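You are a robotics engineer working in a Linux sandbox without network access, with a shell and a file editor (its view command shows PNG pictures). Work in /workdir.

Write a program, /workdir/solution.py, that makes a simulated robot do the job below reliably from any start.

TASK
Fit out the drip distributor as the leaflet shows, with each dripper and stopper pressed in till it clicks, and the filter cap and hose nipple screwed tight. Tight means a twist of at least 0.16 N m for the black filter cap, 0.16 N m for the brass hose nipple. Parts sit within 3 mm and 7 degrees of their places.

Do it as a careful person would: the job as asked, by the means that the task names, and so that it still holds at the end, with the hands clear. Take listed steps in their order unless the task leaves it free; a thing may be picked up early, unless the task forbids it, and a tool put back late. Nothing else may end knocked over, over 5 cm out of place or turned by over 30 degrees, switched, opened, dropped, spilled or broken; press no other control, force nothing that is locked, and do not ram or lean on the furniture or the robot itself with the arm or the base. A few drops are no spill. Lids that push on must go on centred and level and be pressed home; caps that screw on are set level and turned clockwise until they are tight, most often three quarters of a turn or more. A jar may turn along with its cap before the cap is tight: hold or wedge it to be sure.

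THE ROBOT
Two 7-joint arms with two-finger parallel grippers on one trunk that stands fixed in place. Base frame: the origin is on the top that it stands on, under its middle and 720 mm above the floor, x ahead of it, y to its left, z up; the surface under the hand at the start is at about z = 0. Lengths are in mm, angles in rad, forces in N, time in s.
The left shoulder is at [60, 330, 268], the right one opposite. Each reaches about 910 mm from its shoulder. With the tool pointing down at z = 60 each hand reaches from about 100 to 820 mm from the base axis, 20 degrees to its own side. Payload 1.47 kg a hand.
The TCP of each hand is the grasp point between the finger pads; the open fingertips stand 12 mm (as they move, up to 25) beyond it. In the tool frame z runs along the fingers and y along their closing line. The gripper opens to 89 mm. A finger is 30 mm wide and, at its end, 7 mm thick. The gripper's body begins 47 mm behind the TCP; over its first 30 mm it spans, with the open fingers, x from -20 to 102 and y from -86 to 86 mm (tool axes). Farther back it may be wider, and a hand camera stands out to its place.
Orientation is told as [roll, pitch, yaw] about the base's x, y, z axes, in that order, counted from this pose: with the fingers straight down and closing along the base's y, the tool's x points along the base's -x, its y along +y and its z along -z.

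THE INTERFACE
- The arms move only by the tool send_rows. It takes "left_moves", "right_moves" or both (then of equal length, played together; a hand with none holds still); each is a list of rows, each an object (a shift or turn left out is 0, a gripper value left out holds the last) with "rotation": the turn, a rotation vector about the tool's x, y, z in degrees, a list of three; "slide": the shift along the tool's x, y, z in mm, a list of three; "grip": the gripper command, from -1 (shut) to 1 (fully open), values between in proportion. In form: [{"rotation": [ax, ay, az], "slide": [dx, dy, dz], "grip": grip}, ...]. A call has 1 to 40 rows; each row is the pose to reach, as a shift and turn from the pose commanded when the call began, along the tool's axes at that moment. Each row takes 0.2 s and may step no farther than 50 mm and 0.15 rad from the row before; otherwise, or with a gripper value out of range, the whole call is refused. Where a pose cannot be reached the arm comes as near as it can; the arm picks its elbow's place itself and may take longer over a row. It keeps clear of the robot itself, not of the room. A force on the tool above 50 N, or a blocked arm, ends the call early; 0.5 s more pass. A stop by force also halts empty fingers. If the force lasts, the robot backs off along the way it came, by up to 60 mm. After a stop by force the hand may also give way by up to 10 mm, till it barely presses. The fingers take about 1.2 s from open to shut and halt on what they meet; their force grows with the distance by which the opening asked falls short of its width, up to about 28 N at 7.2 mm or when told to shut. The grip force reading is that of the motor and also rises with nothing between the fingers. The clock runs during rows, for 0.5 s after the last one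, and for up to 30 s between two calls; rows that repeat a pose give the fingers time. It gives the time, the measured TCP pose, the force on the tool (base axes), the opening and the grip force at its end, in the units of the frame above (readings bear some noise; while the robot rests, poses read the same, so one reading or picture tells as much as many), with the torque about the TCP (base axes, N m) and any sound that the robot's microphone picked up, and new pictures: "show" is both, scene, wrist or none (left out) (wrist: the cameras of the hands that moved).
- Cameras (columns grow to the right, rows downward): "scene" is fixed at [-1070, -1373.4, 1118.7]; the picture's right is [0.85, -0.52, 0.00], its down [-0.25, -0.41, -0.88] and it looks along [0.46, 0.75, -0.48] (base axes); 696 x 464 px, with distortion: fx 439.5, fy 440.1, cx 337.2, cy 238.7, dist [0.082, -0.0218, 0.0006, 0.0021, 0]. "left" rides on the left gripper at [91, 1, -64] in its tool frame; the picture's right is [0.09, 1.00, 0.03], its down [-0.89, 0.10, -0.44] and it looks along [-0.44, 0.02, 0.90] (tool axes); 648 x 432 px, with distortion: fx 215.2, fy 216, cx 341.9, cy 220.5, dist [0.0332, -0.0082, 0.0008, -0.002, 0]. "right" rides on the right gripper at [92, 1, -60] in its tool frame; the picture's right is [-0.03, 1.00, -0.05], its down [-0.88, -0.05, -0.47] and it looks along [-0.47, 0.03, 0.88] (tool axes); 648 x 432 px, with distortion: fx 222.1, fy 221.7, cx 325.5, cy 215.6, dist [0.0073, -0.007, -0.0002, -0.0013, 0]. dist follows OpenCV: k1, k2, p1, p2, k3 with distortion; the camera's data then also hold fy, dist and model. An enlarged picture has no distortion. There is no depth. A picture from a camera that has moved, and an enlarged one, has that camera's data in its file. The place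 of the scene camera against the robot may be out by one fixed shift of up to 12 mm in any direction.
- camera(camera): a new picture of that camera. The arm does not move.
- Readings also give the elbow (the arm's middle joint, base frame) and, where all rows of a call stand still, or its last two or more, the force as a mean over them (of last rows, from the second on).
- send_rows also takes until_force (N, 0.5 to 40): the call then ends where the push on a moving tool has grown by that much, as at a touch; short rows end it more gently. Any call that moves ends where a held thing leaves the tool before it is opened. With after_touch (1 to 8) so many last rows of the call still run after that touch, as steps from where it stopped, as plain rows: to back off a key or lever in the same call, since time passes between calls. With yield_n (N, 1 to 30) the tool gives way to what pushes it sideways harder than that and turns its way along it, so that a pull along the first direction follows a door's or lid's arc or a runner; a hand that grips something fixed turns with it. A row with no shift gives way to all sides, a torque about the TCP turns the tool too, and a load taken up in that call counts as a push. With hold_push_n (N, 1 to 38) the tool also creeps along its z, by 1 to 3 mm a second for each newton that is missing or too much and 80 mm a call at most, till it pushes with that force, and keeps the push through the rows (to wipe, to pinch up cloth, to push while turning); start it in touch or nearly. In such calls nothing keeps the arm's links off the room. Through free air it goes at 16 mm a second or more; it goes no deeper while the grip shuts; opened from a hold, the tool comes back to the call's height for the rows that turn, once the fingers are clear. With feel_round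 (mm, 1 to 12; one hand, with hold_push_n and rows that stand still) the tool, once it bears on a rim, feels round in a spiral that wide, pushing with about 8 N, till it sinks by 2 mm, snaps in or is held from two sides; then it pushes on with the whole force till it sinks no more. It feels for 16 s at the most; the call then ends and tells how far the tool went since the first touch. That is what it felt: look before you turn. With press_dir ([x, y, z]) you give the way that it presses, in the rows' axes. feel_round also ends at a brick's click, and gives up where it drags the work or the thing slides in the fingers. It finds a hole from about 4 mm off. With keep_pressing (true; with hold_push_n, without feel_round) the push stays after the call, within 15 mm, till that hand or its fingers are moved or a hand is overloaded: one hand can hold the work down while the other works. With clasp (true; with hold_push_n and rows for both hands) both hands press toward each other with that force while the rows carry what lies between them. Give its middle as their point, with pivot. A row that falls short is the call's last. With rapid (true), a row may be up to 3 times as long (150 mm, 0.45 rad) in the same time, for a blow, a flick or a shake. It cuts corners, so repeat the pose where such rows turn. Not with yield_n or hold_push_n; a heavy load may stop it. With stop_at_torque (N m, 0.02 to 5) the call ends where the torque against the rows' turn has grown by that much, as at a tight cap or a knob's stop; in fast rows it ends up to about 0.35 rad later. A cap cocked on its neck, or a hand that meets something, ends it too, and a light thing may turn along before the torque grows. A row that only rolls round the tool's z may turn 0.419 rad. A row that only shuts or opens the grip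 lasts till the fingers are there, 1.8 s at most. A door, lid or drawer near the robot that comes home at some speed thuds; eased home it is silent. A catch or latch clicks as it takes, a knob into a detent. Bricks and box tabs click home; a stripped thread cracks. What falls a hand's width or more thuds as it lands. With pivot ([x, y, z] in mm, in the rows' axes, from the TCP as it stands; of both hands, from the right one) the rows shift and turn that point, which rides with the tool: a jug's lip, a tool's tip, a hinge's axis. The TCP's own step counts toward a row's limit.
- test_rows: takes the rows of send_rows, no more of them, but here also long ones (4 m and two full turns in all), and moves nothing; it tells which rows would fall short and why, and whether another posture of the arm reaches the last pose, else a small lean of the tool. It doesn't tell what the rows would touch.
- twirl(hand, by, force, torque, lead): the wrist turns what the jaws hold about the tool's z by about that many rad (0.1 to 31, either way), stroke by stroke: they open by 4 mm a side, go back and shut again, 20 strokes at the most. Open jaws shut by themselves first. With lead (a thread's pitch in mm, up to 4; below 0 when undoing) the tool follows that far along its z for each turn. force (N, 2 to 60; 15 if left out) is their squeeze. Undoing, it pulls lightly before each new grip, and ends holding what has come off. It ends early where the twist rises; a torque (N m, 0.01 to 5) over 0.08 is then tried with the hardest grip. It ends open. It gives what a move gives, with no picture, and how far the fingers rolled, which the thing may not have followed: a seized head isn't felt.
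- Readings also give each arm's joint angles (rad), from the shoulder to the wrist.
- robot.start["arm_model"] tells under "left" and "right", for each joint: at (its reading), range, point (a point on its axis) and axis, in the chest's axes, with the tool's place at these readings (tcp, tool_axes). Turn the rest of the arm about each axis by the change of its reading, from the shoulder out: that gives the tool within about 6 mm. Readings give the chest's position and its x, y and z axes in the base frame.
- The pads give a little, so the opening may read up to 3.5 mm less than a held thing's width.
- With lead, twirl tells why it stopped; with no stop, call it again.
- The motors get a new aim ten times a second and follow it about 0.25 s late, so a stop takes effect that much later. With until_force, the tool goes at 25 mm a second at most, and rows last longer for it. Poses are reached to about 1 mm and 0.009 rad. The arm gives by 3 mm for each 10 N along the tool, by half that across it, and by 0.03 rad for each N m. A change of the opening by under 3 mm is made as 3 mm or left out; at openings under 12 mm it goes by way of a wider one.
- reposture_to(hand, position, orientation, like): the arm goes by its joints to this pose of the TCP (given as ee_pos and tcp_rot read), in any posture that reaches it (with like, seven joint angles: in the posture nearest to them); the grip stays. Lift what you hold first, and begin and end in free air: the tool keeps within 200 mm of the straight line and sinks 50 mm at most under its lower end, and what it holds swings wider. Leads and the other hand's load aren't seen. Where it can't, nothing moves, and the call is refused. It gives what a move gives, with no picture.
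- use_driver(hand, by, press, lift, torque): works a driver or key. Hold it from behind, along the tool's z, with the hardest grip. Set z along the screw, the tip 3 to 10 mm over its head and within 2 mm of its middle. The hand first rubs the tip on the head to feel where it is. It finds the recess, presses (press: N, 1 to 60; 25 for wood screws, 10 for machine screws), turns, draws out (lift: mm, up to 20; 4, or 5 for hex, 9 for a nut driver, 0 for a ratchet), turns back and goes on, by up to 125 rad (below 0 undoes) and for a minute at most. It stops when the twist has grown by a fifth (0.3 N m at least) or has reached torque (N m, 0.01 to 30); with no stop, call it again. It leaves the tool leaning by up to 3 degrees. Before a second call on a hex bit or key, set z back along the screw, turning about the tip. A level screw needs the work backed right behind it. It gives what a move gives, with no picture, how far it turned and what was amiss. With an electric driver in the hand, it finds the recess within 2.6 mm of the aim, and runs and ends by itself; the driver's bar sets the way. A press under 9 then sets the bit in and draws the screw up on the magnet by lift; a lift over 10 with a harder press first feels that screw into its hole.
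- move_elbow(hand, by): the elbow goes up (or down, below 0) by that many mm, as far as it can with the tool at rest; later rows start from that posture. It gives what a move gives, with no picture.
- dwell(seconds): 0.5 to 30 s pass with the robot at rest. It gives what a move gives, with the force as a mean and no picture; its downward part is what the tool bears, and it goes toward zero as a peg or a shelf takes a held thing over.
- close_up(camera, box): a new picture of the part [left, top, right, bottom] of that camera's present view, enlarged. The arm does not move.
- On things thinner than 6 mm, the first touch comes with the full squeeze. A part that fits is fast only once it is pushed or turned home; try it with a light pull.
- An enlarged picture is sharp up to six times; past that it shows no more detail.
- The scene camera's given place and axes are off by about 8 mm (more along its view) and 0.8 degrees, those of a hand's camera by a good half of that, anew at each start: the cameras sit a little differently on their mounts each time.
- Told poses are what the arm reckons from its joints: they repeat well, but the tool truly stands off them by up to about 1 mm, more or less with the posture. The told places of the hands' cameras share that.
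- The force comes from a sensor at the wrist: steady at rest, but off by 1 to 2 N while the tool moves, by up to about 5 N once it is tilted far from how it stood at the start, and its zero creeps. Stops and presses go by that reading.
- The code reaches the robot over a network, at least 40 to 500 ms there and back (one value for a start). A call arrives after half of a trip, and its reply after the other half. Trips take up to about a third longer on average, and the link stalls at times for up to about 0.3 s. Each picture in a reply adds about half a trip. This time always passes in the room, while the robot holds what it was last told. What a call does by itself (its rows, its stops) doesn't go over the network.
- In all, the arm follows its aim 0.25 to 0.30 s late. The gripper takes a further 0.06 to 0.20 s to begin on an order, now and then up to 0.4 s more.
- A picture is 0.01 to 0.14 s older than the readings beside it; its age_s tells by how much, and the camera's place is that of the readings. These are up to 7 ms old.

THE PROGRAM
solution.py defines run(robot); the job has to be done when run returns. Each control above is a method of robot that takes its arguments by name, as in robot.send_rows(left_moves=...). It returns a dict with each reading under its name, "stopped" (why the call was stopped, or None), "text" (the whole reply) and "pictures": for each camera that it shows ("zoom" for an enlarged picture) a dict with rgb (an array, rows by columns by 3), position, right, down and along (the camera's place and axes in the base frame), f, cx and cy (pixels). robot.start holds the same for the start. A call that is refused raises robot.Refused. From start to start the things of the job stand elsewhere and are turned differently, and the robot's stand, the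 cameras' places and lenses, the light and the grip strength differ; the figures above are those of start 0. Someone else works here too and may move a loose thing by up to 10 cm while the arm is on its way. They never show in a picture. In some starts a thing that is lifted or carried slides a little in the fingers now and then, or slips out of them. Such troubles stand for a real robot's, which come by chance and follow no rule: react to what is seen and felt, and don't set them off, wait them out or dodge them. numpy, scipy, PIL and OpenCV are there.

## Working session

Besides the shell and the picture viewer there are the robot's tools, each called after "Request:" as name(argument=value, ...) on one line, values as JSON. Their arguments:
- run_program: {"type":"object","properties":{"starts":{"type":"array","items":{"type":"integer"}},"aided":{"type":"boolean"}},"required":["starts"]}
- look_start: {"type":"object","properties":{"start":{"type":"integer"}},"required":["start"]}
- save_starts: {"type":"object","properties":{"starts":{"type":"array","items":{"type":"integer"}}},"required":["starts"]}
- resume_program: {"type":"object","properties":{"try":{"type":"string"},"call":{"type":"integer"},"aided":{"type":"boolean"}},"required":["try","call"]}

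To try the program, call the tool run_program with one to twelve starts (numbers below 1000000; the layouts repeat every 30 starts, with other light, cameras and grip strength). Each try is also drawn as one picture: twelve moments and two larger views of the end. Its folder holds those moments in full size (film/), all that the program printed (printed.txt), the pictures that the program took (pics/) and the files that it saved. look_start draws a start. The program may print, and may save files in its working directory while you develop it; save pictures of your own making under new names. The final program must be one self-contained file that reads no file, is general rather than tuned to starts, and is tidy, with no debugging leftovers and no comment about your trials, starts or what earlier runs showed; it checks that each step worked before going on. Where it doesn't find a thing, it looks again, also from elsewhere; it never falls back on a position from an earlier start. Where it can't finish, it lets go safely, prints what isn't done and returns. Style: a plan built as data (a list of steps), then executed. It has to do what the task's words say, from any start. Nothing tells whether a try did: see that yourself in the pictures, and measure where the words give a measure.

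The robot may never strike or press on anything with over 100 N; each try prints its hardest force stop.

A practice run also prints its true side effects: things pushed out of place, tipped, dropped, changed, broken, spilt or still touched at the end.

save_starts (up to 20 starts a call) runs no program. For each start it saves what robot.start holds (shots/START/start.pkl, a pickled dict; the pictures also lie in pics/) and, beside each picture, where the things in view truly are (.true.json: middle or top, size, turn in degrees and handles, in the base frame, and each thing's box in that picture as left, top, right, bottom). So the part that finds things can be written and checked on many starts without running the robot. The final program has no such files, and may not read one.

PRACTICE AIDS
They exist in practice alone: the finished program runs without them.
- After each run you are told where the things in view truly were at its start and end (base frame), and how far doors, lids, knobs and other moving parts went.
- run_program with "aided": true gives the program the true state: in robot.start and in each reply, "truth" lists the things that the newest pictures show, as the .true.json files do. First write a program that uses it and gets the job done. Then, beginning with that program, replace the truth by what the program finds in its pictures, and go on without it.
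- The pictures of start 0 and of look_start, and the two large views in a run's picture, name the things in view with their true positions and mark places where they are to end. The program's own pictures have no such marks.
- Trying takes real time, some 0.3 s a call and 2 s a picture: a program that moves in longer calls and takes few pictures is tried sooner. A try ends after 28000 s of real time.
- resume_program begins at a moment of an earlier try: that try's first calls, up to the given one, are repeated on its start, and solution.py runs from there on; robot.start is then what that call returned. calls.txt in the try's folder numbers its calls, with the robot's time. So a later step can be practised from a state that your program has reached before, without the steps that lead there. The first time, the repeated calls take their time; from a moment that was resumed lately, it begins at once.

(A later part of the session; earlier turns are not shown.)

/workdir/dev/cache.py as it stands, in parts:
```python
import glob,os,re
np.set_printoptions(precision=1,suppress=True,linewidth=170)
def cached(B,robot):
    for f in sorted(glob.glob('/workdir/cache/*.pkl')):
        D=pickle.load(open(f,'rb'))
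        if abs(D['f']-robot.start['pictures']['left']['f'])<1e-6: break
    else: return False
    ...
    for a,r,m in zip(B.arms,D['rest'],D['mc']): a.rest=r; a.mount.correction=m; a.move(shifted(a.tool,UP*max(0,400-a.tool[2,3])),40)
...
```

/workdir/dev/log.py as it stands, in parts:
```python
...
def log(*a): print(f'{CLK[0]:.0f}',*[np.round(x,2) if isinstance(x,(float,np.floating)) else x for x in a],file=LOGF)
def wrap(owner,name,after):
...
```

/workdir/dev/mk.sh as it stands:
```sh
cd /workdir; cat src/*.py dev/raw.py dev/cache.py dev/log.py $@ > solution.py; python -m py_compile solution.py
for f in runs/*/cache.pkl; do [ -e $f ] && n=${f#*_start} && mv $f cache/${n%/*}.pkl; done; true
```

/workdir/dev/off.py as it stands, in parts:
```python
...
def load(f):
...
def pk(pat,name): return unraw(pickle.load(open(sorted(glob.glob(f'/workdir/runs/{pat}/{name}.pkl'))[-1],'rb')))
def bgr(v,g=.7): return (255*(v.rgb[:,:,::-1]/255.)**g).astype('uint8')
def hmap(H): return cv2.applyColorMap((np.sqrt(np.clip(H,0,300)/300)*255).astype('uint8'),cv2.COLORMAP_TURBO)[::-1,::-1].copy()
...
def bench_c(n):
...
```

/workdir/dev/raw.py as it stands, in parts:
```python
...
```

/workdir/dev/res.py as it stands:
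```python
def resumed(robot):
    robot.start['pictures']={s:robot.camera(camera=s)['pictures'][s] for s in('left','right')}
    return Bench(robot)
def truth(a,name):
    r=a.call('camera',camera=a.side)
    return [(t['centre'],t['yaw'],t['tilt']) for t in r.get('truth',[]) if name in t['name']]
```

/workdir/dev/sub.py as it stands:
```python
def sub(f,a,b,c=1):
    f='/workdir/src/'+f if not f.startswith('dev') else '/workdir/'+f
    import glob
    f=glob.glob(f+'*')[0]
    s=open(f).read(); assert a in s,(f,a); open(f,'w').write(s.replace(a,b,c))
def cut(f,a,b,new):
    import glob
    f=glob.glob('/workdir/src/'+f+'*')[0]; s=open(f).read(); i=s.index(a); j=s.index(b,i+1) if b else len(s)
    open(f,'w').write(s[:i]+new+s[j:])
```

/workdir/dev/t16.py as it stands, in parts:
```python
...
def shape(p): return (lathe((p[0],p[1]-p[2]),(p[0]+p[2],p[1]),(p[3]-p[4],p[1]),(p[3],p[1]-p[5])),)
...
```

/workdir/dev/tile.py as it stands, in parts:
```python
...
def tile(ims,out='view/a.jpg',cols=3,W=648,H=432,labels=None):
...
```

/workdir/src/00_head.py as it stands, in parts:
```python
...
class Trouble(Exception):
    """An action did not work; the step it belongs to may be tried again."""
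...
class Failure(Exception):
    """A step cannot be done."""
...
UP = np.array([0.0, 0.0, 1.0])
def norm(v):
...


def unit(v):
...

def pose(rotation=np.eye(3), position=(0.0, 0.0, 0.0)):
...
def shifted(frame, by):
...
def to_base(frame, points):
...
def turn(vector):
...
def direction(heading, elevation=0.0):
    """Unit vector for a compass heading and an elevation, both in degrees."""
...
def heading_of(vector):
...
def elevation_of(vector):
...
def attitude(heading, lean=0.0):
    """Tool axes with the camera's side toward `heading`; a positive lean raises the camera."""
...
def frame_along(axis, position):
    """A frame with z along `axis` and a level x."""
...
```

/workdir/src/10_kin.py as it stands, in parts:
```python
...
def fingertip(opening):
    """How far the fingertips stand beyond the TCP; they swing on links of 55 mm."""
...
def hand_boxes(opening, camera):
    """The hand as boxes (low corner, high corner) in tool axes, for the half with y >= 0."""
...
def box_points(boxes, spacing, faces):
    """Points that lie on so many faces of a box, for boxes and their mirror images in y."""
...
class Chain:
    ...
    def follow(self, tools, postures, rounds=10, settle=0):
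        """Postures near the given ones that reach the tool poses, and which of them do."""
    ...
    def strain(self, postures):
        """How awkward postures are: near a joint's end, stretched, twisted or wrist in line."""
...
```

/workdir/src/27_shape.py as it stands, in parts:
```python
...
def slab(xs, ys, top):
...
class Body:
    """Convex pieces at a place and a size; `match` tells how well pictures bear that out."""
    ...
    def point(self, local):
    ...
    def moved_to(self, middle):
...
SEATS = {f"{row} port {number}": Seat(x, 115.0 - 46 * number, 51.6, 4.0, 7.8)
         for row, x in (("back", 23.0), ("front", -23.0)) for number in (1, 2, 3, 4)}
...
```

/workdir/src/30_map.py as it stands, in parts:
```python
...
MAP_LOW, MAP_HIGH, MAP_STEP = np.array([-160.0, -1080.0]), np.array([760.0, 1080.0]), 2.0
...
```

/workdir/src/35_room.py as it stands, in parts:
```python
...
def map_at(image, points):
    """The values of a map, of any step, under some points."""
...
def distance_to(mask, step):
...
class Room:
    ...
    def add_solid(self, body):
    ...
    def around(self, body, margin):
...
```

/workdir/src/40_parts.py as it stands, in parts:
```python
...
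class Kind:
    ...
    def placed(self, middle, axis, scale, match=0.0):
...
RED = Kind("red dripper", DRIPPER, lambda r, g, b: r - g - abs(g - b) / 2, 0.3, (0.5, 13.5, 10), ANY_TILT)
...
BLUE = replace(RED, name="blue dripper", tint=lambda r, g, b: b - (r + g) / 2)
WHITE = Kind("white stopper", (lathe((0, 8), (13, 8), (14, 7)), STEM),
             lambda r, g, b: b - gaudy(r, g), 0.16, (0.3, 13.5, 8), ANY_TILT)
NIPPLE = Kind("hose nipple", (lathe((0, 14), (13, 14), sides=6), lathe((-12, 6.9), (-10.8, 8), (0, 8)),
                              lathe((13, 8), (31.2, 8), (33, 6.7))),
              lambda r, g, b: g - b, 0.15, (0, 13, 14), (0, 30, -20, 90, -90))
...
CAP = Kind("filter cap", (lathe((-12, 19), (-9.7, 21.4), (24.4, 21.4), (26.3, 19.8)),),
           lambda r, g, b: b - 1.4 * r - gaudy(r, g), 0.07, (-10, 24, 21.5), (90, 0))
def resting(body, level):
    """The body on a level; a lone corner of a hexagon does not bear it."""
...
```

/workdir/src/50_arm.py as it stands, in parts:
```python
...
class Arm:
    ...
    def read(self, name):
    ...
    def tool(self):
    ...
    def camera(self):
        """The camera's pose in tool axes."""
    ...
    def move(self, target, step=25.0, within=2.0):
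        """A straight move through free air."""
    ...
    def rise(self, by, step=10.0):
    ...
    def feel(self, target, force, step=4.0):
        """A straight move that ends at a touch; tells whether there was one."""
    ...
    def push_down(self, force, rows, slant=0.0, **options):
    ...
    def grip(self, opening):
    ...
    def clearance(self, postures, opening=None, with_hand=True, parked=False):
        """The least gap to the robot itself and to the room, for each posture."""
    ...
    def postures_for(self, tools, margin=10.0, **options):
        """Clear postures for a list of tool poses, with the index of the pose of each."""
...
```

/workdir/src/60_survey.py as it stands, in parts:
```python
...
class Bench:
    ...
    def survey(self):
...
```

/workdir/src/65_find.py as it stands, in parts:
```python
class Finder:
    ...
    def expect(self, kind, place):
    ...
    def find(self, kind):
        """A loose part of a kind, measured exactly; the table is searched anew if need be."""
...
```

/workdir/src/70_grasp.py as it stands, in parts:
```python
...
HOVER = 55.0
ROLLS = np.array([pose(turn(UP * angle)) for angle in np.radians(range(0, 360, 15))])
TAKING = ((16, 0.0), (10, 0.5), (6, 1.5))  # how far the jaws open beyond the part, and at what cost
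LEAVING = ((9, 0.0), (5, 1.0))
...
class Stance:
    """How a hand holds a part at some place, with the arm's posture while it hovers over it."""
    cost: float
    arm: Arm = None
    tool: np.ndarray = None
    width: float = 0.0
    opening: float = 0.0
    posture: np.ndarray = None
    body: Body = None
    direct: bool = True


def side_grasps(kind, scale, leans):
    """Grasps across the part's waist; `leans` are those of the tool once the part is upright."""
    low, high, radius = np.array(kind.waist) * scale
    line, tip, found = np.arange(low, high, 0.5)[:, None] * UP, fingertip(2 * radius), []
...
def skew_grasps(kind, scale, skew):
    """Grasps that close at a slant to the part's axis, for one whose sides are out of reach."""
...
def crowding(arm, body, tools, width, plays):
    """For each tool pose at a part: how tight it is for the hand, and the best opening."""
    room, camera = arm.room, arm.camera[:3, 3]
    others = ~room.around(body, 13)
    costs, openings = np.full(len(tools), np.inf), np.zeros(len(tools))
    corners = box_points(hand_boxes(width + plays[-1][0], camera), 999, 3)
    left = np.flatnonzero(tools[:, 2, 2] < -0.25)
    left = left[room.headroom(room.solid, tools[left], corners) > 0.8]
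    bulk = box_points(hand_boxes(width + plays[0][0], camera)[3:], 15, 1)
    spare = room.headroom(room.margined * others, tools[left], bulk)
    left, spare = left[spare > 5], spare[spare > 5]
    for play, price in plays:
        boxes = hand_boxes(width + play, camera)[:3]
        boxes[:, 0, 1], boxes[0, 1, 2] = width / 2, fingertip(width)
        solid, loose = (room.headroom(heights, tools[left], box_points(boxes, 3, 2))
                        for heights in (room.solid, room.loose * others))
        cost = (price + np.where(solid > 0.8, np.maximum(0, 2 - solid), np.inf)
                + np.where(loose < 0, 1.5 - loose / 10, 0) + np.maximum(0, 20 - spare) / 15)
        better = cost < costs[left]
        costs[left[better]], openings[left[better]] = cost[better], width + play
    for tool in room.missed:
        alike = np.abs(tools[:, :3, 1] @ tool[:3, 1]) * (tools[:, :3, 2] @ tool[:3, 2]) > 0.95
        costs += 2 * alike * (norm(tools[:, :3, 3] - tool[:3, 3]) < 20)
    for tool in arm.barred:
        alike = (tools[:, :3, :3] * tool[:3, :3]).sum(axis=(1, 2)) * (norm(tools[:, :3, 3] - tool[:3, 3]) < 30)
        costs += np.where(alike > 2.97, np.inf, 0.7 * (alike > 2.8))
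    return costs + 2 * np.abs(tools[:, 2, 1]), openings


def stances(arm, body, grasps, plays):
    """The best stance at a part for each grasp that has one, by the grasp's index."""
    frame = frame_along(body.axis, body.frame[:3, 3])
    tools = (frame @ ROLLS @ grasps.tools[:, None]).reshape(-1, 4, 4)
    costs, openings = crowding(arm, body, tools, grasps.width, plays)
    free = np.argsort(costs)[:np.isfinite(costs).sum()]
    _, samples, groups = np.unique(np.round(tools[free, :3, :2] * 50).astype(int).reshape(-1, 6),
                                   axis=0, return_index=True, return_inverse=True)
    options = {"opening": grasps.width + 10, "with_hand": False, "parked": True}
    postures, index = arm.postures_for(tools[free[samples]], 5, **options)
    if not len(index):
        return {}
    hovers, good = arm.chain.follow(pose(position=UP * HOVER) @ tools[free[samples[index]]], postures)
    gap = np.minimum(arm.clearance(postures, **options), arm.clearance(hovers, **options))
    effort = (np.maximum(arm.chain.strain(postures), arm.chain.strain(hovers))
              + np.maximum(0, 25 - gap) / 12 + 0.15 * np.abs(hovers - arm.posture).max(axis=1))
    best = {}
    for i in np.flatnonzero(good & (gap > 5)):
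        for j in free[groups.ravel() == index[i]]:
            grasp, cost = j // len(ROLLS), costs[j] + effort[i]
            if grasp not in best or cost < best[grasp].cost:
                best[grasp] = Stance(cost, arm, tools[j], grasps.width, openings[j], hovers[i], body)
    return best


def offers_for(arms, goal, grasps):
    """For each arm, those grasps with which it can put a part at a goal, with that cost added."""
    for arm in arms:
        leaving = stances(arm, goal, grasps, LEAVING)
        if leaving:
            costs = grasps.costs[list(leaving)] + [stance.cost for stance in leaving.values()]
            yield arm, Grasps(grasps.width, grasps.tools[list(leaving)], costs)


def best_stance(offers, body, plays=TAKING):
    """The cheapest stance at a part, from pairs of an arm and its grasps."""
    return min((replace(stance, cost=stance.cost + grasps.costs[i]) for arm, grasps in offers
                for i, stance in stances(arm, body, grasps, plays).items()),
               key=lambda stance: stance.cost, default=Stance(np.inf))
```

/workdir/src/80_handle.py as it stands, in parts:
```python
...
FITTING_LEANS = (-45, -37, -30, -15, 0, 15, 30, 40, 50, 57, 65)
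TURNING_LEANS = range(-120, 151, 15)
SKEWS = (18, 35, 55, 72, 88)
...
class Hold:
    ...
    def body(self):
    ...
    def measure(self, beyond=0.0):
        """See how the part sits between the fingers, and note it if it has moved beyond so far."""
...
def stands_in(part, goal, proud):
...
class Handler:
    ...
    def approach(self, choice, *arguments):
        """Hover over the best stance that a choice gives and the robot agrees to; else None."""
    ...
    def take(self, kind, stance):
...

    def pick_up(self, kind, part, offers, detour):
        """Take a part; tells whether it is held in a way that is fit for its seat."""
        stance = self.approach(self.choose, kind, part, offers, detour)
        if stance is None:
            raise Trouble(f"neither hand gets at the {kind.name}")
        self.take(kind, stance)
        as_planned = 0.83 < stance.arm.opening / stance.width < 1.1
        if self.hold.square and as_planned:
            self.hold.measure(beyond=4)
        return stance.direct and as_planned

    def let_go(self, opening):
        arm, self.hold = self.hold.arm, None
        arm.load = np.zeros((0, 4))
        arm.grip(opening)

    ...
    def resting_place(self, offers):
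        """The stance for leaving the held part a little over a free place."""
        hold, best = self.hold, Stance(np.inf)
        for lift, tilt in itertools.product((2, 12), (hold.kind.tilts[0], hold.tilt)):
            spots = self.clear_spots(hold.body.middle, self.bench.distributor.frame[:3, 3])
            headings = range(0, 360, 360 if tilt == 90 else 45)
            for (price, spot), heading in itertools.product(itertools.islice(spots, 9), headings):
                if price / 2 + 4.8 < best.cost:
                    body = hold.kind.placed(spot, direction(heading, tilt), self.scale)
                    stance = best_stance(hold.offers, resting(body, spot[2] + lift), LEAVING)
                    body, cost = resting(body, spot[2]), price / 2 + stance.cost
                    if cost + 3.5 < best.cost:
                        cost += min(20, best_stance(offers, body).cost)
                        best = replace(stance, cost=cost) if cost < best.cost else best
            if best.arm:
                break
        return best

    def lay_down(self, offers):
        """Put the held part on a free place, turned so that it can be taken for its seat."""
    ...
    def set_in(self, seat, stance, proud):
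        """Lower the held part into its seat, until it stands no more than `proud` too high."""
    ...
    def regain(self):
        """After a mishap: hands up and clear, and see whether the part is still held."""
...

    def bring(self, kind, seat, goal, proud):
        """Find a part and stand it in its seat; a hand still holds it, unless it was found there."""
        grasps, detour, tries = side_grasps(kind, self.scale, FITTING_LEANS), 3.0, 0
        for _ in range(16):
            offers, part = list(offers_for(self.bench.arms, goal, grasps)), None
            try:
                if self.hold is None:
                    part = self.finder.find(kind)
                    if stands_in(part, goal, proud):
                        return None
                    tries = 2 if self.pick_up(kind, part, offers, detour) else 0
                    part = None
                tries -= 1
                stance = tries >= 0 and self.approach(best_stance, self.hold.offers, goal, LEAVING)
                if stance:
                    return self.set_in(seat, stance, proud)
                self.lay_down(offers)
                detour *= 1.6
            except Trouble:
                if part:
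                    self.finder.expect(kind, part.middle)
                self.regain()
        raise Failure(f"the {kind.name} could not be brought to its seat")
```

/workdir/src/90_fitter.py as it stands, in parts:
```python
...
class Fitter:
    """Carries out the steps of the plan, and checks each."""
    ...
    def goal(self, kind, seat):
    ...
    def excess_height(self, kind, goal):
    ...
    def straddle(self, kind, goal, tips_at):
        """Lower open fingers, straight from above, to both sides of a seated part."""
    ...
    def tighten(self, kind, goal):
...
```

```bash
cd /workdir && cat > /tmp/x.py <<'E'
def run(robot):
    B=resumed(robot); a=B.arms[0]
    def show(t): print(t,a.read('ee_pos'),a.opening,a.heard,truth(a,'filter cap'))
    a.rise(3); c=np.array([173,180,64.]); T=pose(position=c)@pose(turn(a.tool[:3,1]*np.radians(-9)))@pose(position=-c)@a.tool
    a.move(T); show('tilt'); a.push_down(9,2,feel_round=4); show('fr')
    a.grip(50); show('open'); a.rise(55)
    B.survey(); F=Fitter(B); g=F.goal(CAP,SEATS['well']); B.room.add_solid(F.goal(NIPPLE,SEATS['inlet']))
    print(F.excess_height(CAP,g))
    a=F.straddle(CAP,g,8); show('straddle'); a.grip(0); show('grip'); a.feel(shifted(a.tool,-UP*10),4,2); show('down'); a.grip(54); a.rise(55); show('up')
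    wrap(Fitter,'set_on_thread',lambda r,F,b:print('set',truth(b,'filter cap')))
    F.tighten(CAP,g)
E
sh dev/mk.sh dev/res.py /tmp/x.py; cat > dev/t17.py <<'E'
exec(open('/workdir/dev/off.py').read())
D,B=bench_c(30); sc=B.distributor.scale; R=B.room
for k,s in ((NIPPLE,'inlet'),(CAP,'well'),(RED,'back port 1'),(RED,'front port 3'),(RED,'back port 4')):
    s=SEATS[s]; R.add_solid(Body(k.pieces,pose(position=B.distributor.point([s.x,s.y,s.top])),sc))
p=BLUE.placed(np.array([258.3,-545.8,11.8]),direction(174,-39),sc)
for skew in (0,*SKEWS,10,25,45,63,80):
    g=skew_grasps(BLUE,sc,skew) if skew else side_grasps(BLUE,sc,TURNING_LEANS)
    tools=(frame_along(p.axis,p.frame[:3,3])@ROLLS@g.tools[:,None]).reshape(-1,4,4)
    c,o=crowding(B.arms[1],p,tools,g.width,TAKING); ok=np.isfinite(c)
    print(skew,round(g.width,1),len(tools),ok.sum(),c.min(),[best_stance([(a,g)],p).cost for a in B.arms],np.unique([(round(heading_of(t[:3,2])),round(elevation_of(t[:3,2]))) for t in tools[ok]],axis=0).tolist()[:8])
E
python dev/t17.py
```

```text
0 20.6 30240 0 inf [inf, inf] []
18 23.4 8640 0 inf [inf, inf] []
35 24.7 8256 0 inf [inf, inf] []
55 30.6 6720 0 inf [inf, inf] []
72 33.8 8640 0 inf [inf, inf] []
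88 34.1 8640 0 inf [inf, inf] []
10 22.4 8640 0 inf [inf, inf] []
25 23.9 8640 0 inf [inf, inf] []
45 27.5 4800 0 inf [inf, inf] []
63 32.5 7488 0 inf [inf, inf] []
80 34.3 8640 0 inf [inf, inf] []
```

Request:
resume_program(try="030_start37", call=482, aided=true)

```text
start 37: the program ran to its end; ended at 956 s after 114 calls; force stops 0; side effects: none; picture: runs/037_start37/film.png
truly, at the start (base frame, mm): mesh filter middle [249.0, 170.0, 25.0], turned -21.0 degrees; red dripper middle [380.0, -94.0, 8.0], turned 45.0 degrees; green dripper middle [303.0, -255.0, 9.0], turned 126.0 degrees; white stopper middle [234.0, -75.0, 7.0], turned -15.0 degrees; red dripper middle [130.0, -77.0, 9.0], turned 97.0 degrees; blue dripper middle [314.0, -175.0, 9.0], turned -20.0 degrees; white stopper middle [215.0, -207.0, 7.0], turned 150.0 degrees; red dripper middle [10.0, -183.0, 9.0], turned 76.0 degrees; blue dripper middle [334.0, -92.0, 9.0], turned -80.0 degrees; black filter cap middle [28.0, 197.0, 17.0], turned 35.0 degrees; brass hose nipple middle [302.0, 273.0, 11.0], turned -60.0 degrees; drip distributor leaflet middle [548.0, 181.0, 129.0], turned -90.0 degrees; pump piston leaflet middle [458.0, -355.0, 129.0], turned -86.0 degrees; red valve disc middle [266.0, -331.0, 4.0], turned -58.0 degrees; brass spreader middle [155.0, -228.0, 9.0], turned -119.0 degrees; black piston nut middle [228.0, -391.0, 6.0], turned -100.0 degrees
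truly, at the end (base frame, mm): red dripper middle [380.0, -94.0, 8.0], turned 45.0 degrees; white stopper middle [234.0, -75.0, 7.0], turned -15.0 degrees; red dripper middle [130.0, -77.0, 9.0], turned 97.0 degrees; blue dripper middle [314.0, -175.0, 9.0], turned -20.0 degrees; white stopper middle [215.0, -207.0, 7.0], turned 150.0 degrees; red dripper middle [10.0, -183.0, 9.0], turned 76.0 degrees; blue dripper middle [334.0, -92.0, 9.0], turned -80.0 degrees; black filter cap middle [172.0, 180.0, 66.0], turned 177.0 degrees; brass hose nipple middle [125.0, 209.0, 56.0], turned -28.0 degrees; steel hoop middle [266.0, 468.0, 7.0], turned -110.0 degrees; pressing plate middle [112.0, 491.0, 44.0], turned -86.0 degrees; drip distributor leaflet middle [548.0, 181.0, 129.0], turned -90.0 degrees; red yoke middle [198.0, 580.0, 7.0], turned -4.0 degrees; brass spreader middle [155.0, -228.0, 9.0], turned -119.0 degrees
tilt [175.4 182.5 103.3] 41.2  [([171.0, 179.0, 82.0], -96.0, 14)]
fr [175.6 182.   96.8] 41.5  [([172.0, 179.0, 77.0], -88.0, 5)]
open [175.6 182.   96.7] 50.0  [([172.0, 180.0, 76.0], -87.0, 0)]
8.859310422767976
straddle [173.3 180.5  91.3] 54.5  [([172.0, 180.0, 76.0], -87.0, 0)]
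grip [173.5 180.3  91.6] 41.5  [([172.0, 180.0, 76.0], -87.0, 0)]
down [173.5 180.3  91.6] 41.5  [([172.0, 180.0, 76.0], -87.0, 0)]
up [173.3 180.4 146.8] 53.5  [([172.0, 180.0, 76.0], -87.0, 0)]
```

```bash
cd /workdir && cat > /tmp/x.py <<'E'
def run(robot):
    B=resumed(robot); a=B.arms[1]; s=a.tool
    def show(t): r=truth(a,'filter cap'); print(t,a.read('ee_pos')[2],a.opening,a.heard,r); return r[0][0][2]
    c=np.array([173,180,70.])
    for ang,up,dx in ((14,6,0),(-14,6,0),(10,5,3),(-10,5,3),(20,8,0),(18,6,-3)):
        a.grip(0); a.feel(shifted(s,UP*up),10,2)
        a.feel(shifted(pose(position=c)@pose(turn(s[:3,1]*np.radians(ang)))@pose(position=-c)@a.tool,s[:3,0]*dx),8); a.grip(62); a.move(s); show('dropped')
        a.grip(0); a.feel(shifted(s,-UP*10),4,2); z=show('down'); a.grip(54); a.move(s)
        if z<72: break
    else: return
    a.rise(55)
    B.survey(); F=Fitter(B); g=F.goal(CAP,SEATS['well']); B.room.add_solid(F.goal(NIPPLE,SEATS['inlet']))
    wrap(Fitter,'set_on_thread',lambda r,F,b:print('set',truth(b,'filter cap')))
    F.tighten(CAP,g)
E
sh dev/mk.sh dev/res.py /tmp/x.py
```

```text
(no output)
```

Request:
resume_program(try="030_start37", call=500, aided=true)

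```text
start 37: the program crashed; ended at 810 s after 19 calls; force stops 0; side effects: none; picture: runs/038_start37/film.png
truly, at the start (base frame, mm): mesh filter middle [249.0, 170.0, 25.0], turned -21.0 degrees; red dripper middle [380.0, -94.0, 8.0], turned 45.0 degrees; green dripper middle [303.0, -255.0, 9.0], turned 126.0 degrees; white stopper middle [234.0, -75.0, 7.0], turned -15.0 degrees; red dripper middle [130.0, -77.0, 9.0], turned 97.0 degrees; blue dripper middle [314.0, -175.0, 9.0], turned -20.0 degrees; white stopper middle [215.0, -207.0, 7.0], turned 150.0 degrees; red dripper middle [10.0, -183.0, 9.0], turned 76.0 degrees; blue dripper middle [334.0, -92.0, 9.0], turned -80.0 degrees; black filter cap middle [28.0, 197.0, 17.0], turned 35.0 degrees; brass hose nipple middle [302.0, 273.0, 11.0], turned -60.0 degrees; drip distributor leaflet middle [548.0, 181.0, 129.0], turned -90.0 degrees; pump piston leaflet middle [458.0, -355.0, 129.0], turned -86.0 degrees; red valve disc middle [266.0, -331.0, 4.0], turned -58.0 degrees; brass spreader middle [155.0, -228.0, 9.0], turned -119.0 degrees; black piston nut middle [228.0, -391.0, 6.0], turned -100.0 degrees
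truly, at the end (base frame, mm): mesh filter middle [173.0, 180.0, 52.0], turned -51.0 degrees; white stopper middle [234.0, -75.0, 7.0], turned -15.0 degrees; red dripper middle [130.0, -77.0, 9.0], turned 97.0 degrees; white stopper middle [215.0, -207.0, 7.0], turned 150.0 degrees; red dripper middle [10.0, -183.0, 9.0], turned 76.0 degrees; black filter cap middle [425.0, 305.0, 17.0], turned -14.0 degrees; brass hose nipple middle [125.0, 209.0, 56.0], turned -28.0 degrees; steel hoop middle [266.0, 468.0, 7.0], turned -110.0 degrees; pressing plate middle [112.0, 491.0, 44.0], turned -86.0 degrees; drip distributor leaflet middle [548.0, 181.0, 129.0], turned -90.0 degrees; red yoke middle [198.0, 580.0, 7.0], turned -4.0 degrees; brass spreader middle [155.0, -228.0, 9.0], turned -119.0 degrees
dropped 91.1 62.5  [([425.0, 305.0, 17.0], -14.0, 180)]
down 92.1 23.2  [([425.0, 305.0, 17.0], -14.0, 180)]
Traceback (most recent call last):
  File "solution.py", line 2283, in run
    B.survey(); F=Fitter(B); g=F.goal(CAP,SEATS['well']); B.room.add_solid(F.goal(NIPPLE,SEATS['inlet']))
    ~~~~~~~~^^
  File "solution.py", line 2250, in survey
    if not cached(B,B.arms[0].robot):
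           ~~~~~~^^^^^^^^^^^^^^^^^^^
  File "solution.py", line 2203, in cached
    for a,r,m in zip(B.arms,D['rest'],D['mc']): a.rest=r; a.mount.correction=m; a.move(shifted(a.tool,UP*max(0,400-a.tool[2,3])),40)
                                                                                ~~~~~~^^^^^^^^^^^^^^^^^^^^^^^^^^^^^^^^^^^^^^^^^^^^^^
  File "solution.py", line 1180, in move
    raise NoWay(f"the {self.side} hand fell short")
<run_path>.NoWay: the right hand fell short
```

```bash
cd /workdir && awk '$1>=505 && $1<=900' runs/030_start46/log.txt | grep -v "no way there" | cut -c1-140 | head -50; awk '$1>=973 && $1<=1060' runs/030_start33/log.txt | grep -v "no way there" | cut -c1-200;  awk '$1>=1440 && $1<=1500' runs/030_start35/log.txt | grep -v "no way there" | cut -c1-200; awk '$1>=844 && $1<=900' runs/030_start55/log.txt | grep -v "no way there" | cut -c1-200; grep -B6 -A3 "hand was stopped" runs/030_start33/log.txt | cut -c1-200
```

```text
505 STEP red dripper at the back port 1
519 identify red dripper [440.  220.    4.6] [441.2 219.6   0.6] h-2 e0 m0.96 #21
519  choose right 12.29 rough phi-105 skew0 play10
535   hover [2.8 0.3 0.1] [ 0.   0.  -0.6] m0.94 s0.83 #22
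538   touch 5 [-0.1  0.8 27.8]
538 TROUBLE the fingers met something on their way to the red dripper
557 identify red dripper [441.2 219.6   0.6] [441.7 220.9   0.6] h-2 e0 m0.97 #23
557  choose right 14.65 rough phi-105 skew0 play10
572   hover [ 2.1 -0.9  0.1] [ 0.   0.  -0.5] m0.93 s0.81 #24
574   touch 5 [-0.6  0.7 23.9]
574 TROUBLE the fingers met something on their way to the red dripper
595 identify red dripper [441.7 220.9   0.6] [441.5 220.8   0.6] h-2 e0 m0.99 #25
595  choose right 15.32 rough phi-110 skew18 play16
610   hover [ 1.8 -1.1  0. ] [ 0.   0.  -0.2] m0.94 s0.82 #26
613   touch 5 [-0.5 -0.  20.1]
613 TROUBLE the fingers met something on their way to the red dripper
635 identify red dripper [441.5 220.8   0.6] [441.8 220.8   0.6] h-2 e0 m0.96 #27
635  choose right 15.1 rough phi135 skew0 play6
649   hover [ 0.2 -0.4 -0. ] [0.  0.  0.1] m0.92 s0.72 #28
652   touch 5 [-0.2  0.1 23.7]
652 TROUBLE the fingers met something on their way to the red dripper
673 identify red dripper [441.8 220.8   0.6] [441.6 221.    0.6] h-2 e0 m0.98 #29
673  choose right 16.65 rough phi-105 skew-0 play10
688   hover [ 2.4 -1.   0.1] [ 0.   0.  -0.5] m0.94 s0.79 #30
691   touch 5 [-0.7  0.4 14.6]
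691 TROUBLE the fingers met something on their way to the red dripper
711 identify red dripper [441.6 221.    0.6] [441.7 221.1   0.6] h-2 e0 m0.98 #31
711  choose right 16.71 rough phi130 skew-18 play16
726   hover [ 0.1 -0.5 -0. ] [0. 0. 0.] m0.91 s0.69 #32
730   touch 5 [0.3 0.6 6.8]
730 TROUBLE the fingers met something on their way to the red dripper
751 identify red dripper [441.7 221.1   0.6] [441.5 220.9   0.6] h-2 e0 m0.92 #33
751  choose right 17.33 rough phi-110 skew18 play16
767   hover [ 2.5 -1.4  0.1] [ 0.   0.  -0.2] m0.90 s0.82 #34
770   touch 5 [ 0.2  0.8 10.9]
770 TROUBLE the fingers met something on their way to the red dripper
791 identify red dripper [441.5 220.9   0.6] [441.6 221.1   0.6] h-2 e0 m0.98 #35
791  choose right 17.4 rough phi135 skew-0 play6
805   hover [ 0.4 -0.7 -0. ] [0.  0.  0.2] m0.93 s0.71 #36
809   touch 5 [-0.7  0.7  4. ]
809 TROUBLE the fingers met something on their way to the red dripper
830 identify red dripper [441.6 221.1   0.6] [441.6 221.3   0.6] h-2 e0 m0.99 #37
830  choose right 18.08 rough phi-110 skew35 play6
846   hover [ 2.1 -2.1  0.1] [0. 0. 0.] m0.94 s0.77 #38
853   took -1.26
862   touch 3 [-0.3  0.2  5. ]
866   laid
886 identify red dripper [368.  372.    0.6] [366.8 368.6   0.6] h87 e0 m0.98 #39
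886  choose left 3.45 direct phi-37 skew0 play16
897   hover [ 0.1  1.2 -0. ] [0.  0.  0.1] m0.88 s0.63 #40
973 STEP red dripper at the back port 4
987   STOP send_rows stopped in row 2 (left hand): the arm was blocked (arm near the robot's body); the commanded pose is now the measured one [-0.2  0.2 -0.2]
987 TROUBLE the left hand fell short
993 identify red dripper [176.  212.    8.5] [172.1 210.4   4.5] h-39 e0 m0.96 #41
993  choose left 15.39 rough phi90 skew-35 play16
1000   hover [1.2 1.4 0. ] [ 0.  0. -1.] m0.99 s0.69 #42
1003   touch 5 [0.1 0.1 6.9]
1003 TROUBLE the fingers met something on their way to the red dripper
1016 identify red dripper [172.1 210.4   4.5] [174.1 212.7   4.5] h-39 e0 m0.96 #43
1016  choose right 15.37 rough phi-50 skew35 play10
1031   hover [-0.7 -1.3  0. ] [0.  0.  0.1] m0.96 s0.73 #44
1038   took -1.28
1050   touch 3 [-0.6  0.4  3.7]
1053   laid
1448 identify white stopper [134. 234.   4.] [133.7 234.9  -0. ] h142 e0 m0.97 #82
1448  choose left 9.93 rough phi-90 skew0 play16
1459   hover [-1.6 -0.5  0. ] [0.  0.  0.1] m0.99 s0.70 #83
1461   STOP send_rows stopped in row 7 (left hand): the arm was blocked (arm near the robot's body); the commanded pose is now the measured one [-0.3  0.   0.6]
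1461   touch 5 [ 0.5 -0.2 15.5]
1461 TROUBLE the fingers met something on their way to the white stopper
1478 identify white stopper [133.7 234.9  -0. ] [133.2 232.9  -0. ] h142 e0 m0.96 #84
1478  choose left 10.34 rough phi135 skew-0 play16
1496   hover [0.7 0.9 0. ] [0. 0. 0.] m1.00 s0.87 #85
844   check [-2.   1.7  1.5] [-0.1  1.   0.1] m0.79 s0.84 #41
844 STEP blue dripper at the front port 1
865 identify blue dripper [180.  276.    7.7] [181.4 276.8  14.8] h87 e69 m1.00 #42
865  choose left 8.66 direct phi57 skew-0 play10
877   hover [-0.3 -0.   0. ] [-0.  -0.2  0.1] m1.00 s0.99 #43
881   touch 5 [0.1 1.1 5. ]
881 TROUBLE the fingers met something on their way to the blue dripper
894 identify blue dripper [181.4 276.8  14.8] [180.9 276.7  14.2] h89 e68 m0.96 #44
894  choose left 10.06 direct phi65 skew-0 play10
168   touch 3 [0.6 0.3 4. ]
171   laid
185 identify hose nipple [332.  456.    6.5] [332.9 455.8   6.5] h-90 e0 m0.95 #4
185  choose left 4.0 direct phi-37 skew0 play16
196   hover [-0.8  0.1 -0. ] [ 0.   0.  -0.1] m0.91 s0.41 #5
203   STOP send_rows stopped in row 6 (left hand): the held thing left the tool; the commanded pose is now the measured one [-0.4 -0.1 -0.8]
203 TROUBLE the left hand was stopped: stopped in row 6 (left hand): the held thing left the tool; the commanded pose is now the measured one
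217 identify hose nipple [332.9 455.8   6.5] [312.4 460.1   6.5] h-77 e0 m0.92 #6
217  choose left 9.34 rough phi70 skew72 play16
231   hover [-0.6  0.8  0. ] [0.  0.  0.1] m0.88 s0.40 #7
```

```bash
cd /workdir && cat > dev/t18.py <<'E'
exec(open('/workdir/dev/off.py').read())
D,B=bench_c(46); R=B.room
n,v,(fr,sc),ax=pk('030_start46','k022_hover'); print(v.tool)
def crop(H):
    im=hmap(H); 
    def px(p): c=(np.array(p[:2])-MAP_LOW)/2; return int(im.shape[1]-1-c[1]),int(im.shape[0]-1-c[0])
    for p in to_base(v.tool,box_points(hand_boxes(31,B.arms[1].camera[:3,3])[:11],999,3)): cv2.circle(im,px(p),1,(255,255,255),-1)
    x,y=px([442,221]); return cv2.resize(im[y-130:y+86,x-130:x+194],None,fx=2,fy=2)
V=sorted(B.views,key=lambda v:norm(v.pose[:2,3]-[442,221]))
fs=sorted(glob.glob('runs/030_start46/pics/*right.png')+glob.glob('runs/030_start46/pics/*left.png')); import json
f=min(fs,key=lambda f:norm(np.array(json.load(open(f[:-3]+'json'))['position'])[:2]-[442,221]))
tile([crop(R.carved),crop(R.loose),bgr(V[0]),bgr(V[1]),bgr(v),cv2.imread(f)],'view/a.jpg',cols=3,W=640,H=426)
E
python dev/t18.py
```

```text
[[ -0.97   0.04   0.26 424.02]
 [  0.04   1.    -0.   219.49]
 [ -0.26   0.01  -0.97  64.52]
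 [  0.     0.     0.     1.  ]]
```

View /workdir/view/a.jpg

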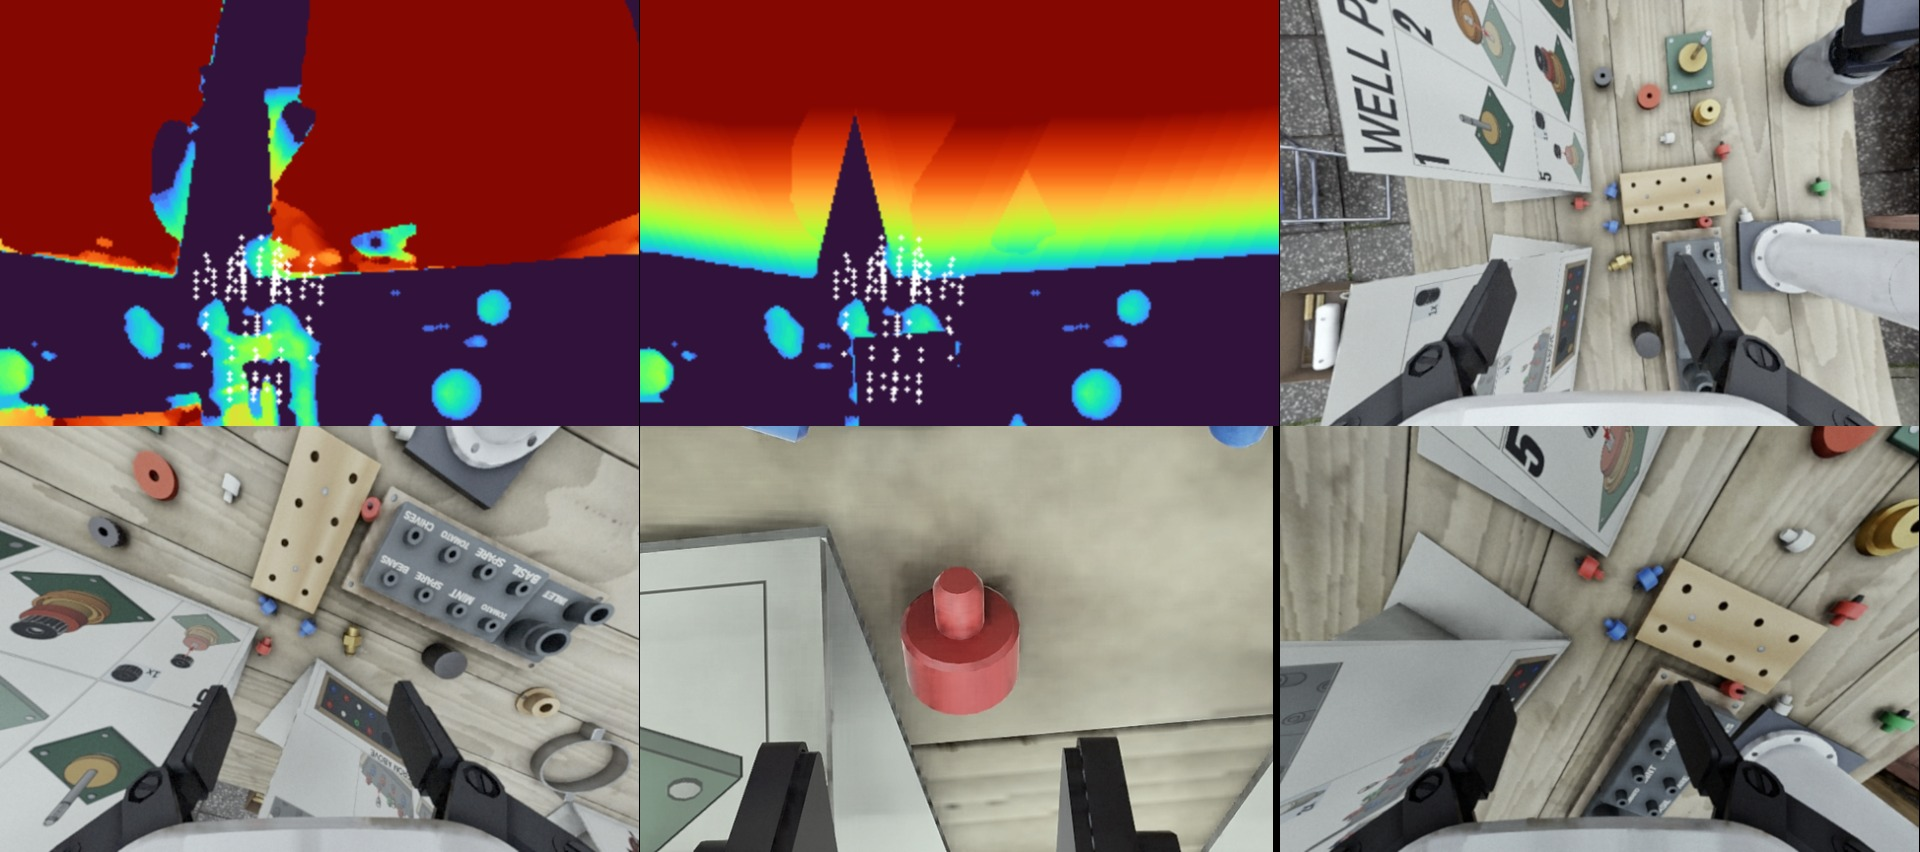

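```bash
cd /workdir && cat > /tmp/e5.py <<'E'
exec(open('dev/sub.py').read())
sub('70','''        alike = np.abs(tools[:, :3, 1] @ tool[:3, 1]) * (tools[:, :3, 2] @ tool[:3, 2]) > 0.95
        costs += 2 * alike * (norm(tools[:, :3, 3] - tool[:3, 3]) < 20)
''','''        alike = (tools[:, :3, 1] @ tool[:3, 1]) ** 6 * (1 + (tools[:, :3, 2] @ tool[:3, 2] > 0.95))
        costs += 1.5 * alike * (norm(tools[:, :3, 3] - tool[:3, 3]) < 35)
''')
cut('70','def stances(','def offers_for','''def reached(arm, tools, costs, width):
    """Of the tool poses that an arm gets to: the index, the whole cost and the posture over it."""
    free = np.argsort(costs)[:np.isfinite(costs).sum()]
    _, samples, groups = np.unique(np.round(tools[free, :3, :2] * 50).astype(int).reshape(-1, 6),
                                   axis=0, return_index=True, return_inverse=True)
    options = {"opening": width + 10, "with_hand": False, "parked": True}
    postures, index = arm.postures_for(tools[free[samples]], 5, **options)
    if not len(index):
        return
    hovers, good = arm.chain.follow(pose(position=UP * HOVER) @ tools[free[samples[index]]], postures)
    gap = np.minimum(arm.clearance(postures, **options), arm.clearance(hovers, **options))
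    effort = (np.maximum(arm.chain.strain(postures), arm.chain.strain(hovers))
              + np.maximum(0, 25 - gap) / 12 + 0.15 * np.abs(hovers - arm.posture).max(axis=1))
    for i in np.flatnonzero(good & (gap > 5)):
        for j in free[groups.ravel() == index[i]]:
            yield j, costs[j] + effort[i], hovers[i]


def stances(arm, body, grasps, plays):
    """The best stance at a part for each grasp that has one, by the grasp's index."""
    frame, best = frame_along(body.axis, body.frame[:3, 3]), {}
    tools = (frame @ ROLLS @ grasps.tools[:, None]).reshape(-1, 4, 4)
    costs, openings = crowding(arm, body, tools, grasps.width, plays)
    for i, cost, posture in reached(arm, tools, costs, grasps.width):
        if cost < best.get(i // len(ROLLS), NO_STANCE).cost:
            best[i // len(ROLLS)] = Stance(cost, arm, tools[i], grasps.width, openings[i], posture, body)
    return best


''')
sub('70','''    direct: bool = True

''','''    direct: bool = True


NO_STANCE = Stance(np.inf)

''')
sub('70','default=Stance(np.inf))','''default=NO_STANCE)


def ways_into_the_open(room, part):
    """Costs and straight ways along the table on which a part gets more room round it."""
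    heights = np.maximum(room.solid[::2, ::2], room.loose * ~room.around(part, 8))
    free, lengths = distance_to((heights > 5) | room.stands, MAP_STEP), np.arange(15, 141, 5)
    for way in map(direction, range(0, 360, 4)):
        track = part.middle + lengths[:, None] * way
        gaps = map_at(free, track) * (track[:, 0] > -10)
        costs = np.abs(lengths - 35) / 40 + np.maximum(0, 32 - gaps) / 3
        costs[np.minimum.accumulate(gaps) < 5] = np.inf
        if costs.min() < 8:
            yield costs.min(), way * lengths[costs.argmin()]


def poses_behind(part, way, table):
    """Poses of shut fingers from which they push a part along a way, each with a cost."""
    for side, lean, height, aside in itertools.product(range(0, 360, 90), range(-40, 41, 20),
                                                       (4, 8, 11), (0, -4, 4)):
        rotation = attitude(heading_of(way) + side, lean)
        tips = slab((-15, 15), (-6.5, 6.5), fingertip(0)) @ rotation.T
        position = part.middle - tips.mean(axis=0) + aside * np.cross(UP, way)
        position += way * ((part.vertices @ way).min() - ((position + tips) @ way).max() - 3)
        position[2] = table + height - tips[:, 2].min()
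        yield pose(rotation, position), height / 5 + abs(aside) / 5 + abs(lean) / 40 + (side % 180 == 0)


def best_shove(arms, part):
    """The cheapest stance from which to push a part into the open; its body is where that ends."""
    room, best = arms[0].room, NO_STANCE
    ways = sorted(ways_into_the_open(room, part), key=lambda way: way[0])
    for (price, way), arm in itertools.product(ways, arms):
        if price + 2 < best.cost:
            tools, prices = map(np.array, zip(*poses_behind(part, unit(way), room.table)))
            track = np.array([pose(position=shift) @ tools for shift in np.linspace(0, way, 6)])
            costs = crowding(arm, part, track.reshape(-1, 4, 4), 0, ((0, 0.0),))[0].reshape(6, -1)
            for i, cost, posture in reached(arm, tools, price + prices + costs.max(axis=0), 0):
                if cost < best.cost:
                    best = Stance(cost, arm, tools[i], posture=posture, body=part.moved_to(part.middle + way))
    return best''')
sub('80','hold, best = self.hold, Stance(np.inf)','hold, best = self.hold, NO_STANCE')
cut('80','    def pick_up','    def let_go','''    def pick_up(self, kind, stance):
        """Take a part; tells whether it is held in a way that is fit for its seat."""
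        self.take(kind, stance)
        as_planned = 0.83 < stance.arm.opening / stance.width < 1.1
        if self.hold.square and as_planned:
            self.hold.measure(beyond=4)
        return stance.direct and as_planned

    def shove(self, kind, part):
        """Push a part that cannot be taken where it lies into the open, with shut fingers."""
        stance = self.approach(best_shove, self.bench.arms, part)
        if stance is None:
            raise Trouble(f"neither hand gets at the {kind.name}")
        arm = stance.arm
        self.room.missed.append(stance.tool)
        arm.move(shifted(stance.tool, UP * 40))
        if arm.feel(stance.tool, 4):
            arm.rise(1)
        arm.feel(shifted(arm.tool, stance.body.middle - part.middle), 6)
        arm.rise(HOVER)
        self.finder.expect(kind, part.middle)
        self.finder.expect(kind, stance.body.middle)

''')
cut('80','    def bring',None,'''    def bring(self, kind, seat, goal, proud):
        """Find a part and stand it in its seat; a hand still holds it, unless it was found there."""
        grasps, detour, tries, misses = side_grasps(kind, self.scale, FITTING_LEANS), 3.0, 0, 0
        for _ in range(20):
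            offers, part = list(offers_for(self.bench.arms, goal, grasps)), None
            try:
                if self.hold is None:
                    part, misses = self.finder.find(kind), misses + 1
                    if stands_in(part, goal, proud):
                        return None
                    stance = misses % 4 and self.approach(self.choose, kind, part, offers, detour)
                    if not stance:
                        self.shove(kind, part)
                        continue
                    tries = 2 if self.pick_up(kind, stance) else 0
                    part, misses = None, 0
                tries -= 1
                stance = tries >= 0 and self.approach(best_stance, self.hold.offers, goal, LEAVING)
                if stance:
                    return self.set_in(seat, stance, proud)
                self.lay_down(offers)
                detour *= 1.6
            except Trouble:
                if part:
                    self.finder.expect(kind, part.middle)
                self.regain()
        raise Failure(f"the {kind.name} could not be brought to its seat")


''')
open('dev/log.py','a').write('''
wrap(globals(),'best_shove',lambda s,a,p:s.arm and log(' choose',s.arm.side,s.cost,'shove',f'phi{elevation_of(s.tool[:3,0]):.0f} skew0',s.body.middle-p.middle,round(heading_of(s.tool[:3,0])),s.tool[:3,3]))
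''')
E
python /tmp/e5.py; sed -i '/^for skew/,$d' dev/t17.py; cat >> dev/t17.py <<'E'
def go(B,p):
    t=time.time(); s=best_shove(B.arms,p); print(round(time.time()-t,1),s.cost,s.arm and (s.arm.side,s.body.middle-p.middle,heading_of(s.tool[:3,0]),elevation_of(s.tool[:3,0]),s.tool[:3,3]))
go(B,p)
for x in(-30,0,30): 
    go(B,resting(WHITE.placed(B.distributor.point([x,-124,0]),B.distributor.frame[:3,0],sc),R.table))
D,B=bench_c(46); go(B,RED.placed(np.array([441.6,221,.6]),direction(-2),B.distributor.scale)); go(B,RED.placed(np.array([2,203,.6]),direction(-2),B.distributor.scale));go(B,RED.placed(np.array([210,263,10.]),direction(90,67),B.distributor.scale))
D,B=bench_c(33); go(B,RED.placed(np.array([172.1,210.4,4.5]),direction(-39),B.distributor.scale))
D,B=bench_c(35); go(B,WHITE.placed(np.array([133.7,234.9,0]),direction(142),B.distributor.scale))
E
python dev/t17.py; grep -n " 137[4-7]\.[0-9] s" runs/030_start30/calls.txt
```

```text
2.3 4.975583972010255 ('right', array([-48.91, -10.4 ,   0.  ]), 12.000000000000028, 40.0, array([ 271.76, -542.94,   39.17]))
2.4 11.197173649694097 ('right', array([-15.,   0.,   0.]), -90.00000000000001, 19.999999999999996, array([ 304.3 , -533.42,   38.88]))
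1.8 10.529108437938502 ('right', array([-14.96,   1.05,   0.  ]), -94.00000000000001, 19.999999999999996, array([ 335.97, -530.91,   38.88]))
0.8 inf None
6.4 8.191446905279394 ('right', array([13.91, 42.8 ,  0.  ]), -18.000000000000014, 40.00000000000001, array([420.11, 205.36,  22.25]))
14.5 2.379289286262429 ('left', array([11.24, 27.82,  0.  ]), 158.0, 40.00000000000001, array([  8.33, 177.02,  22.25]))
0.0 inf None
4.5 9.953573066660184 ('right', array([-14.85,  -2.09,   0.  ]), 8.0, -19.999999999999996, array([209.09, 215.6 ,  26.76]))
4.0 5.577241900399048 ('left', array([-15.34, -31.46,   0.  ]), -26.000000000000014, -19.999999999999996, array([148.83, 246.98,  24.53]))
914:914 1375.3 s send_rows
915:915 1376.3 s send_rows
916:916 1376.7 s close_up
```

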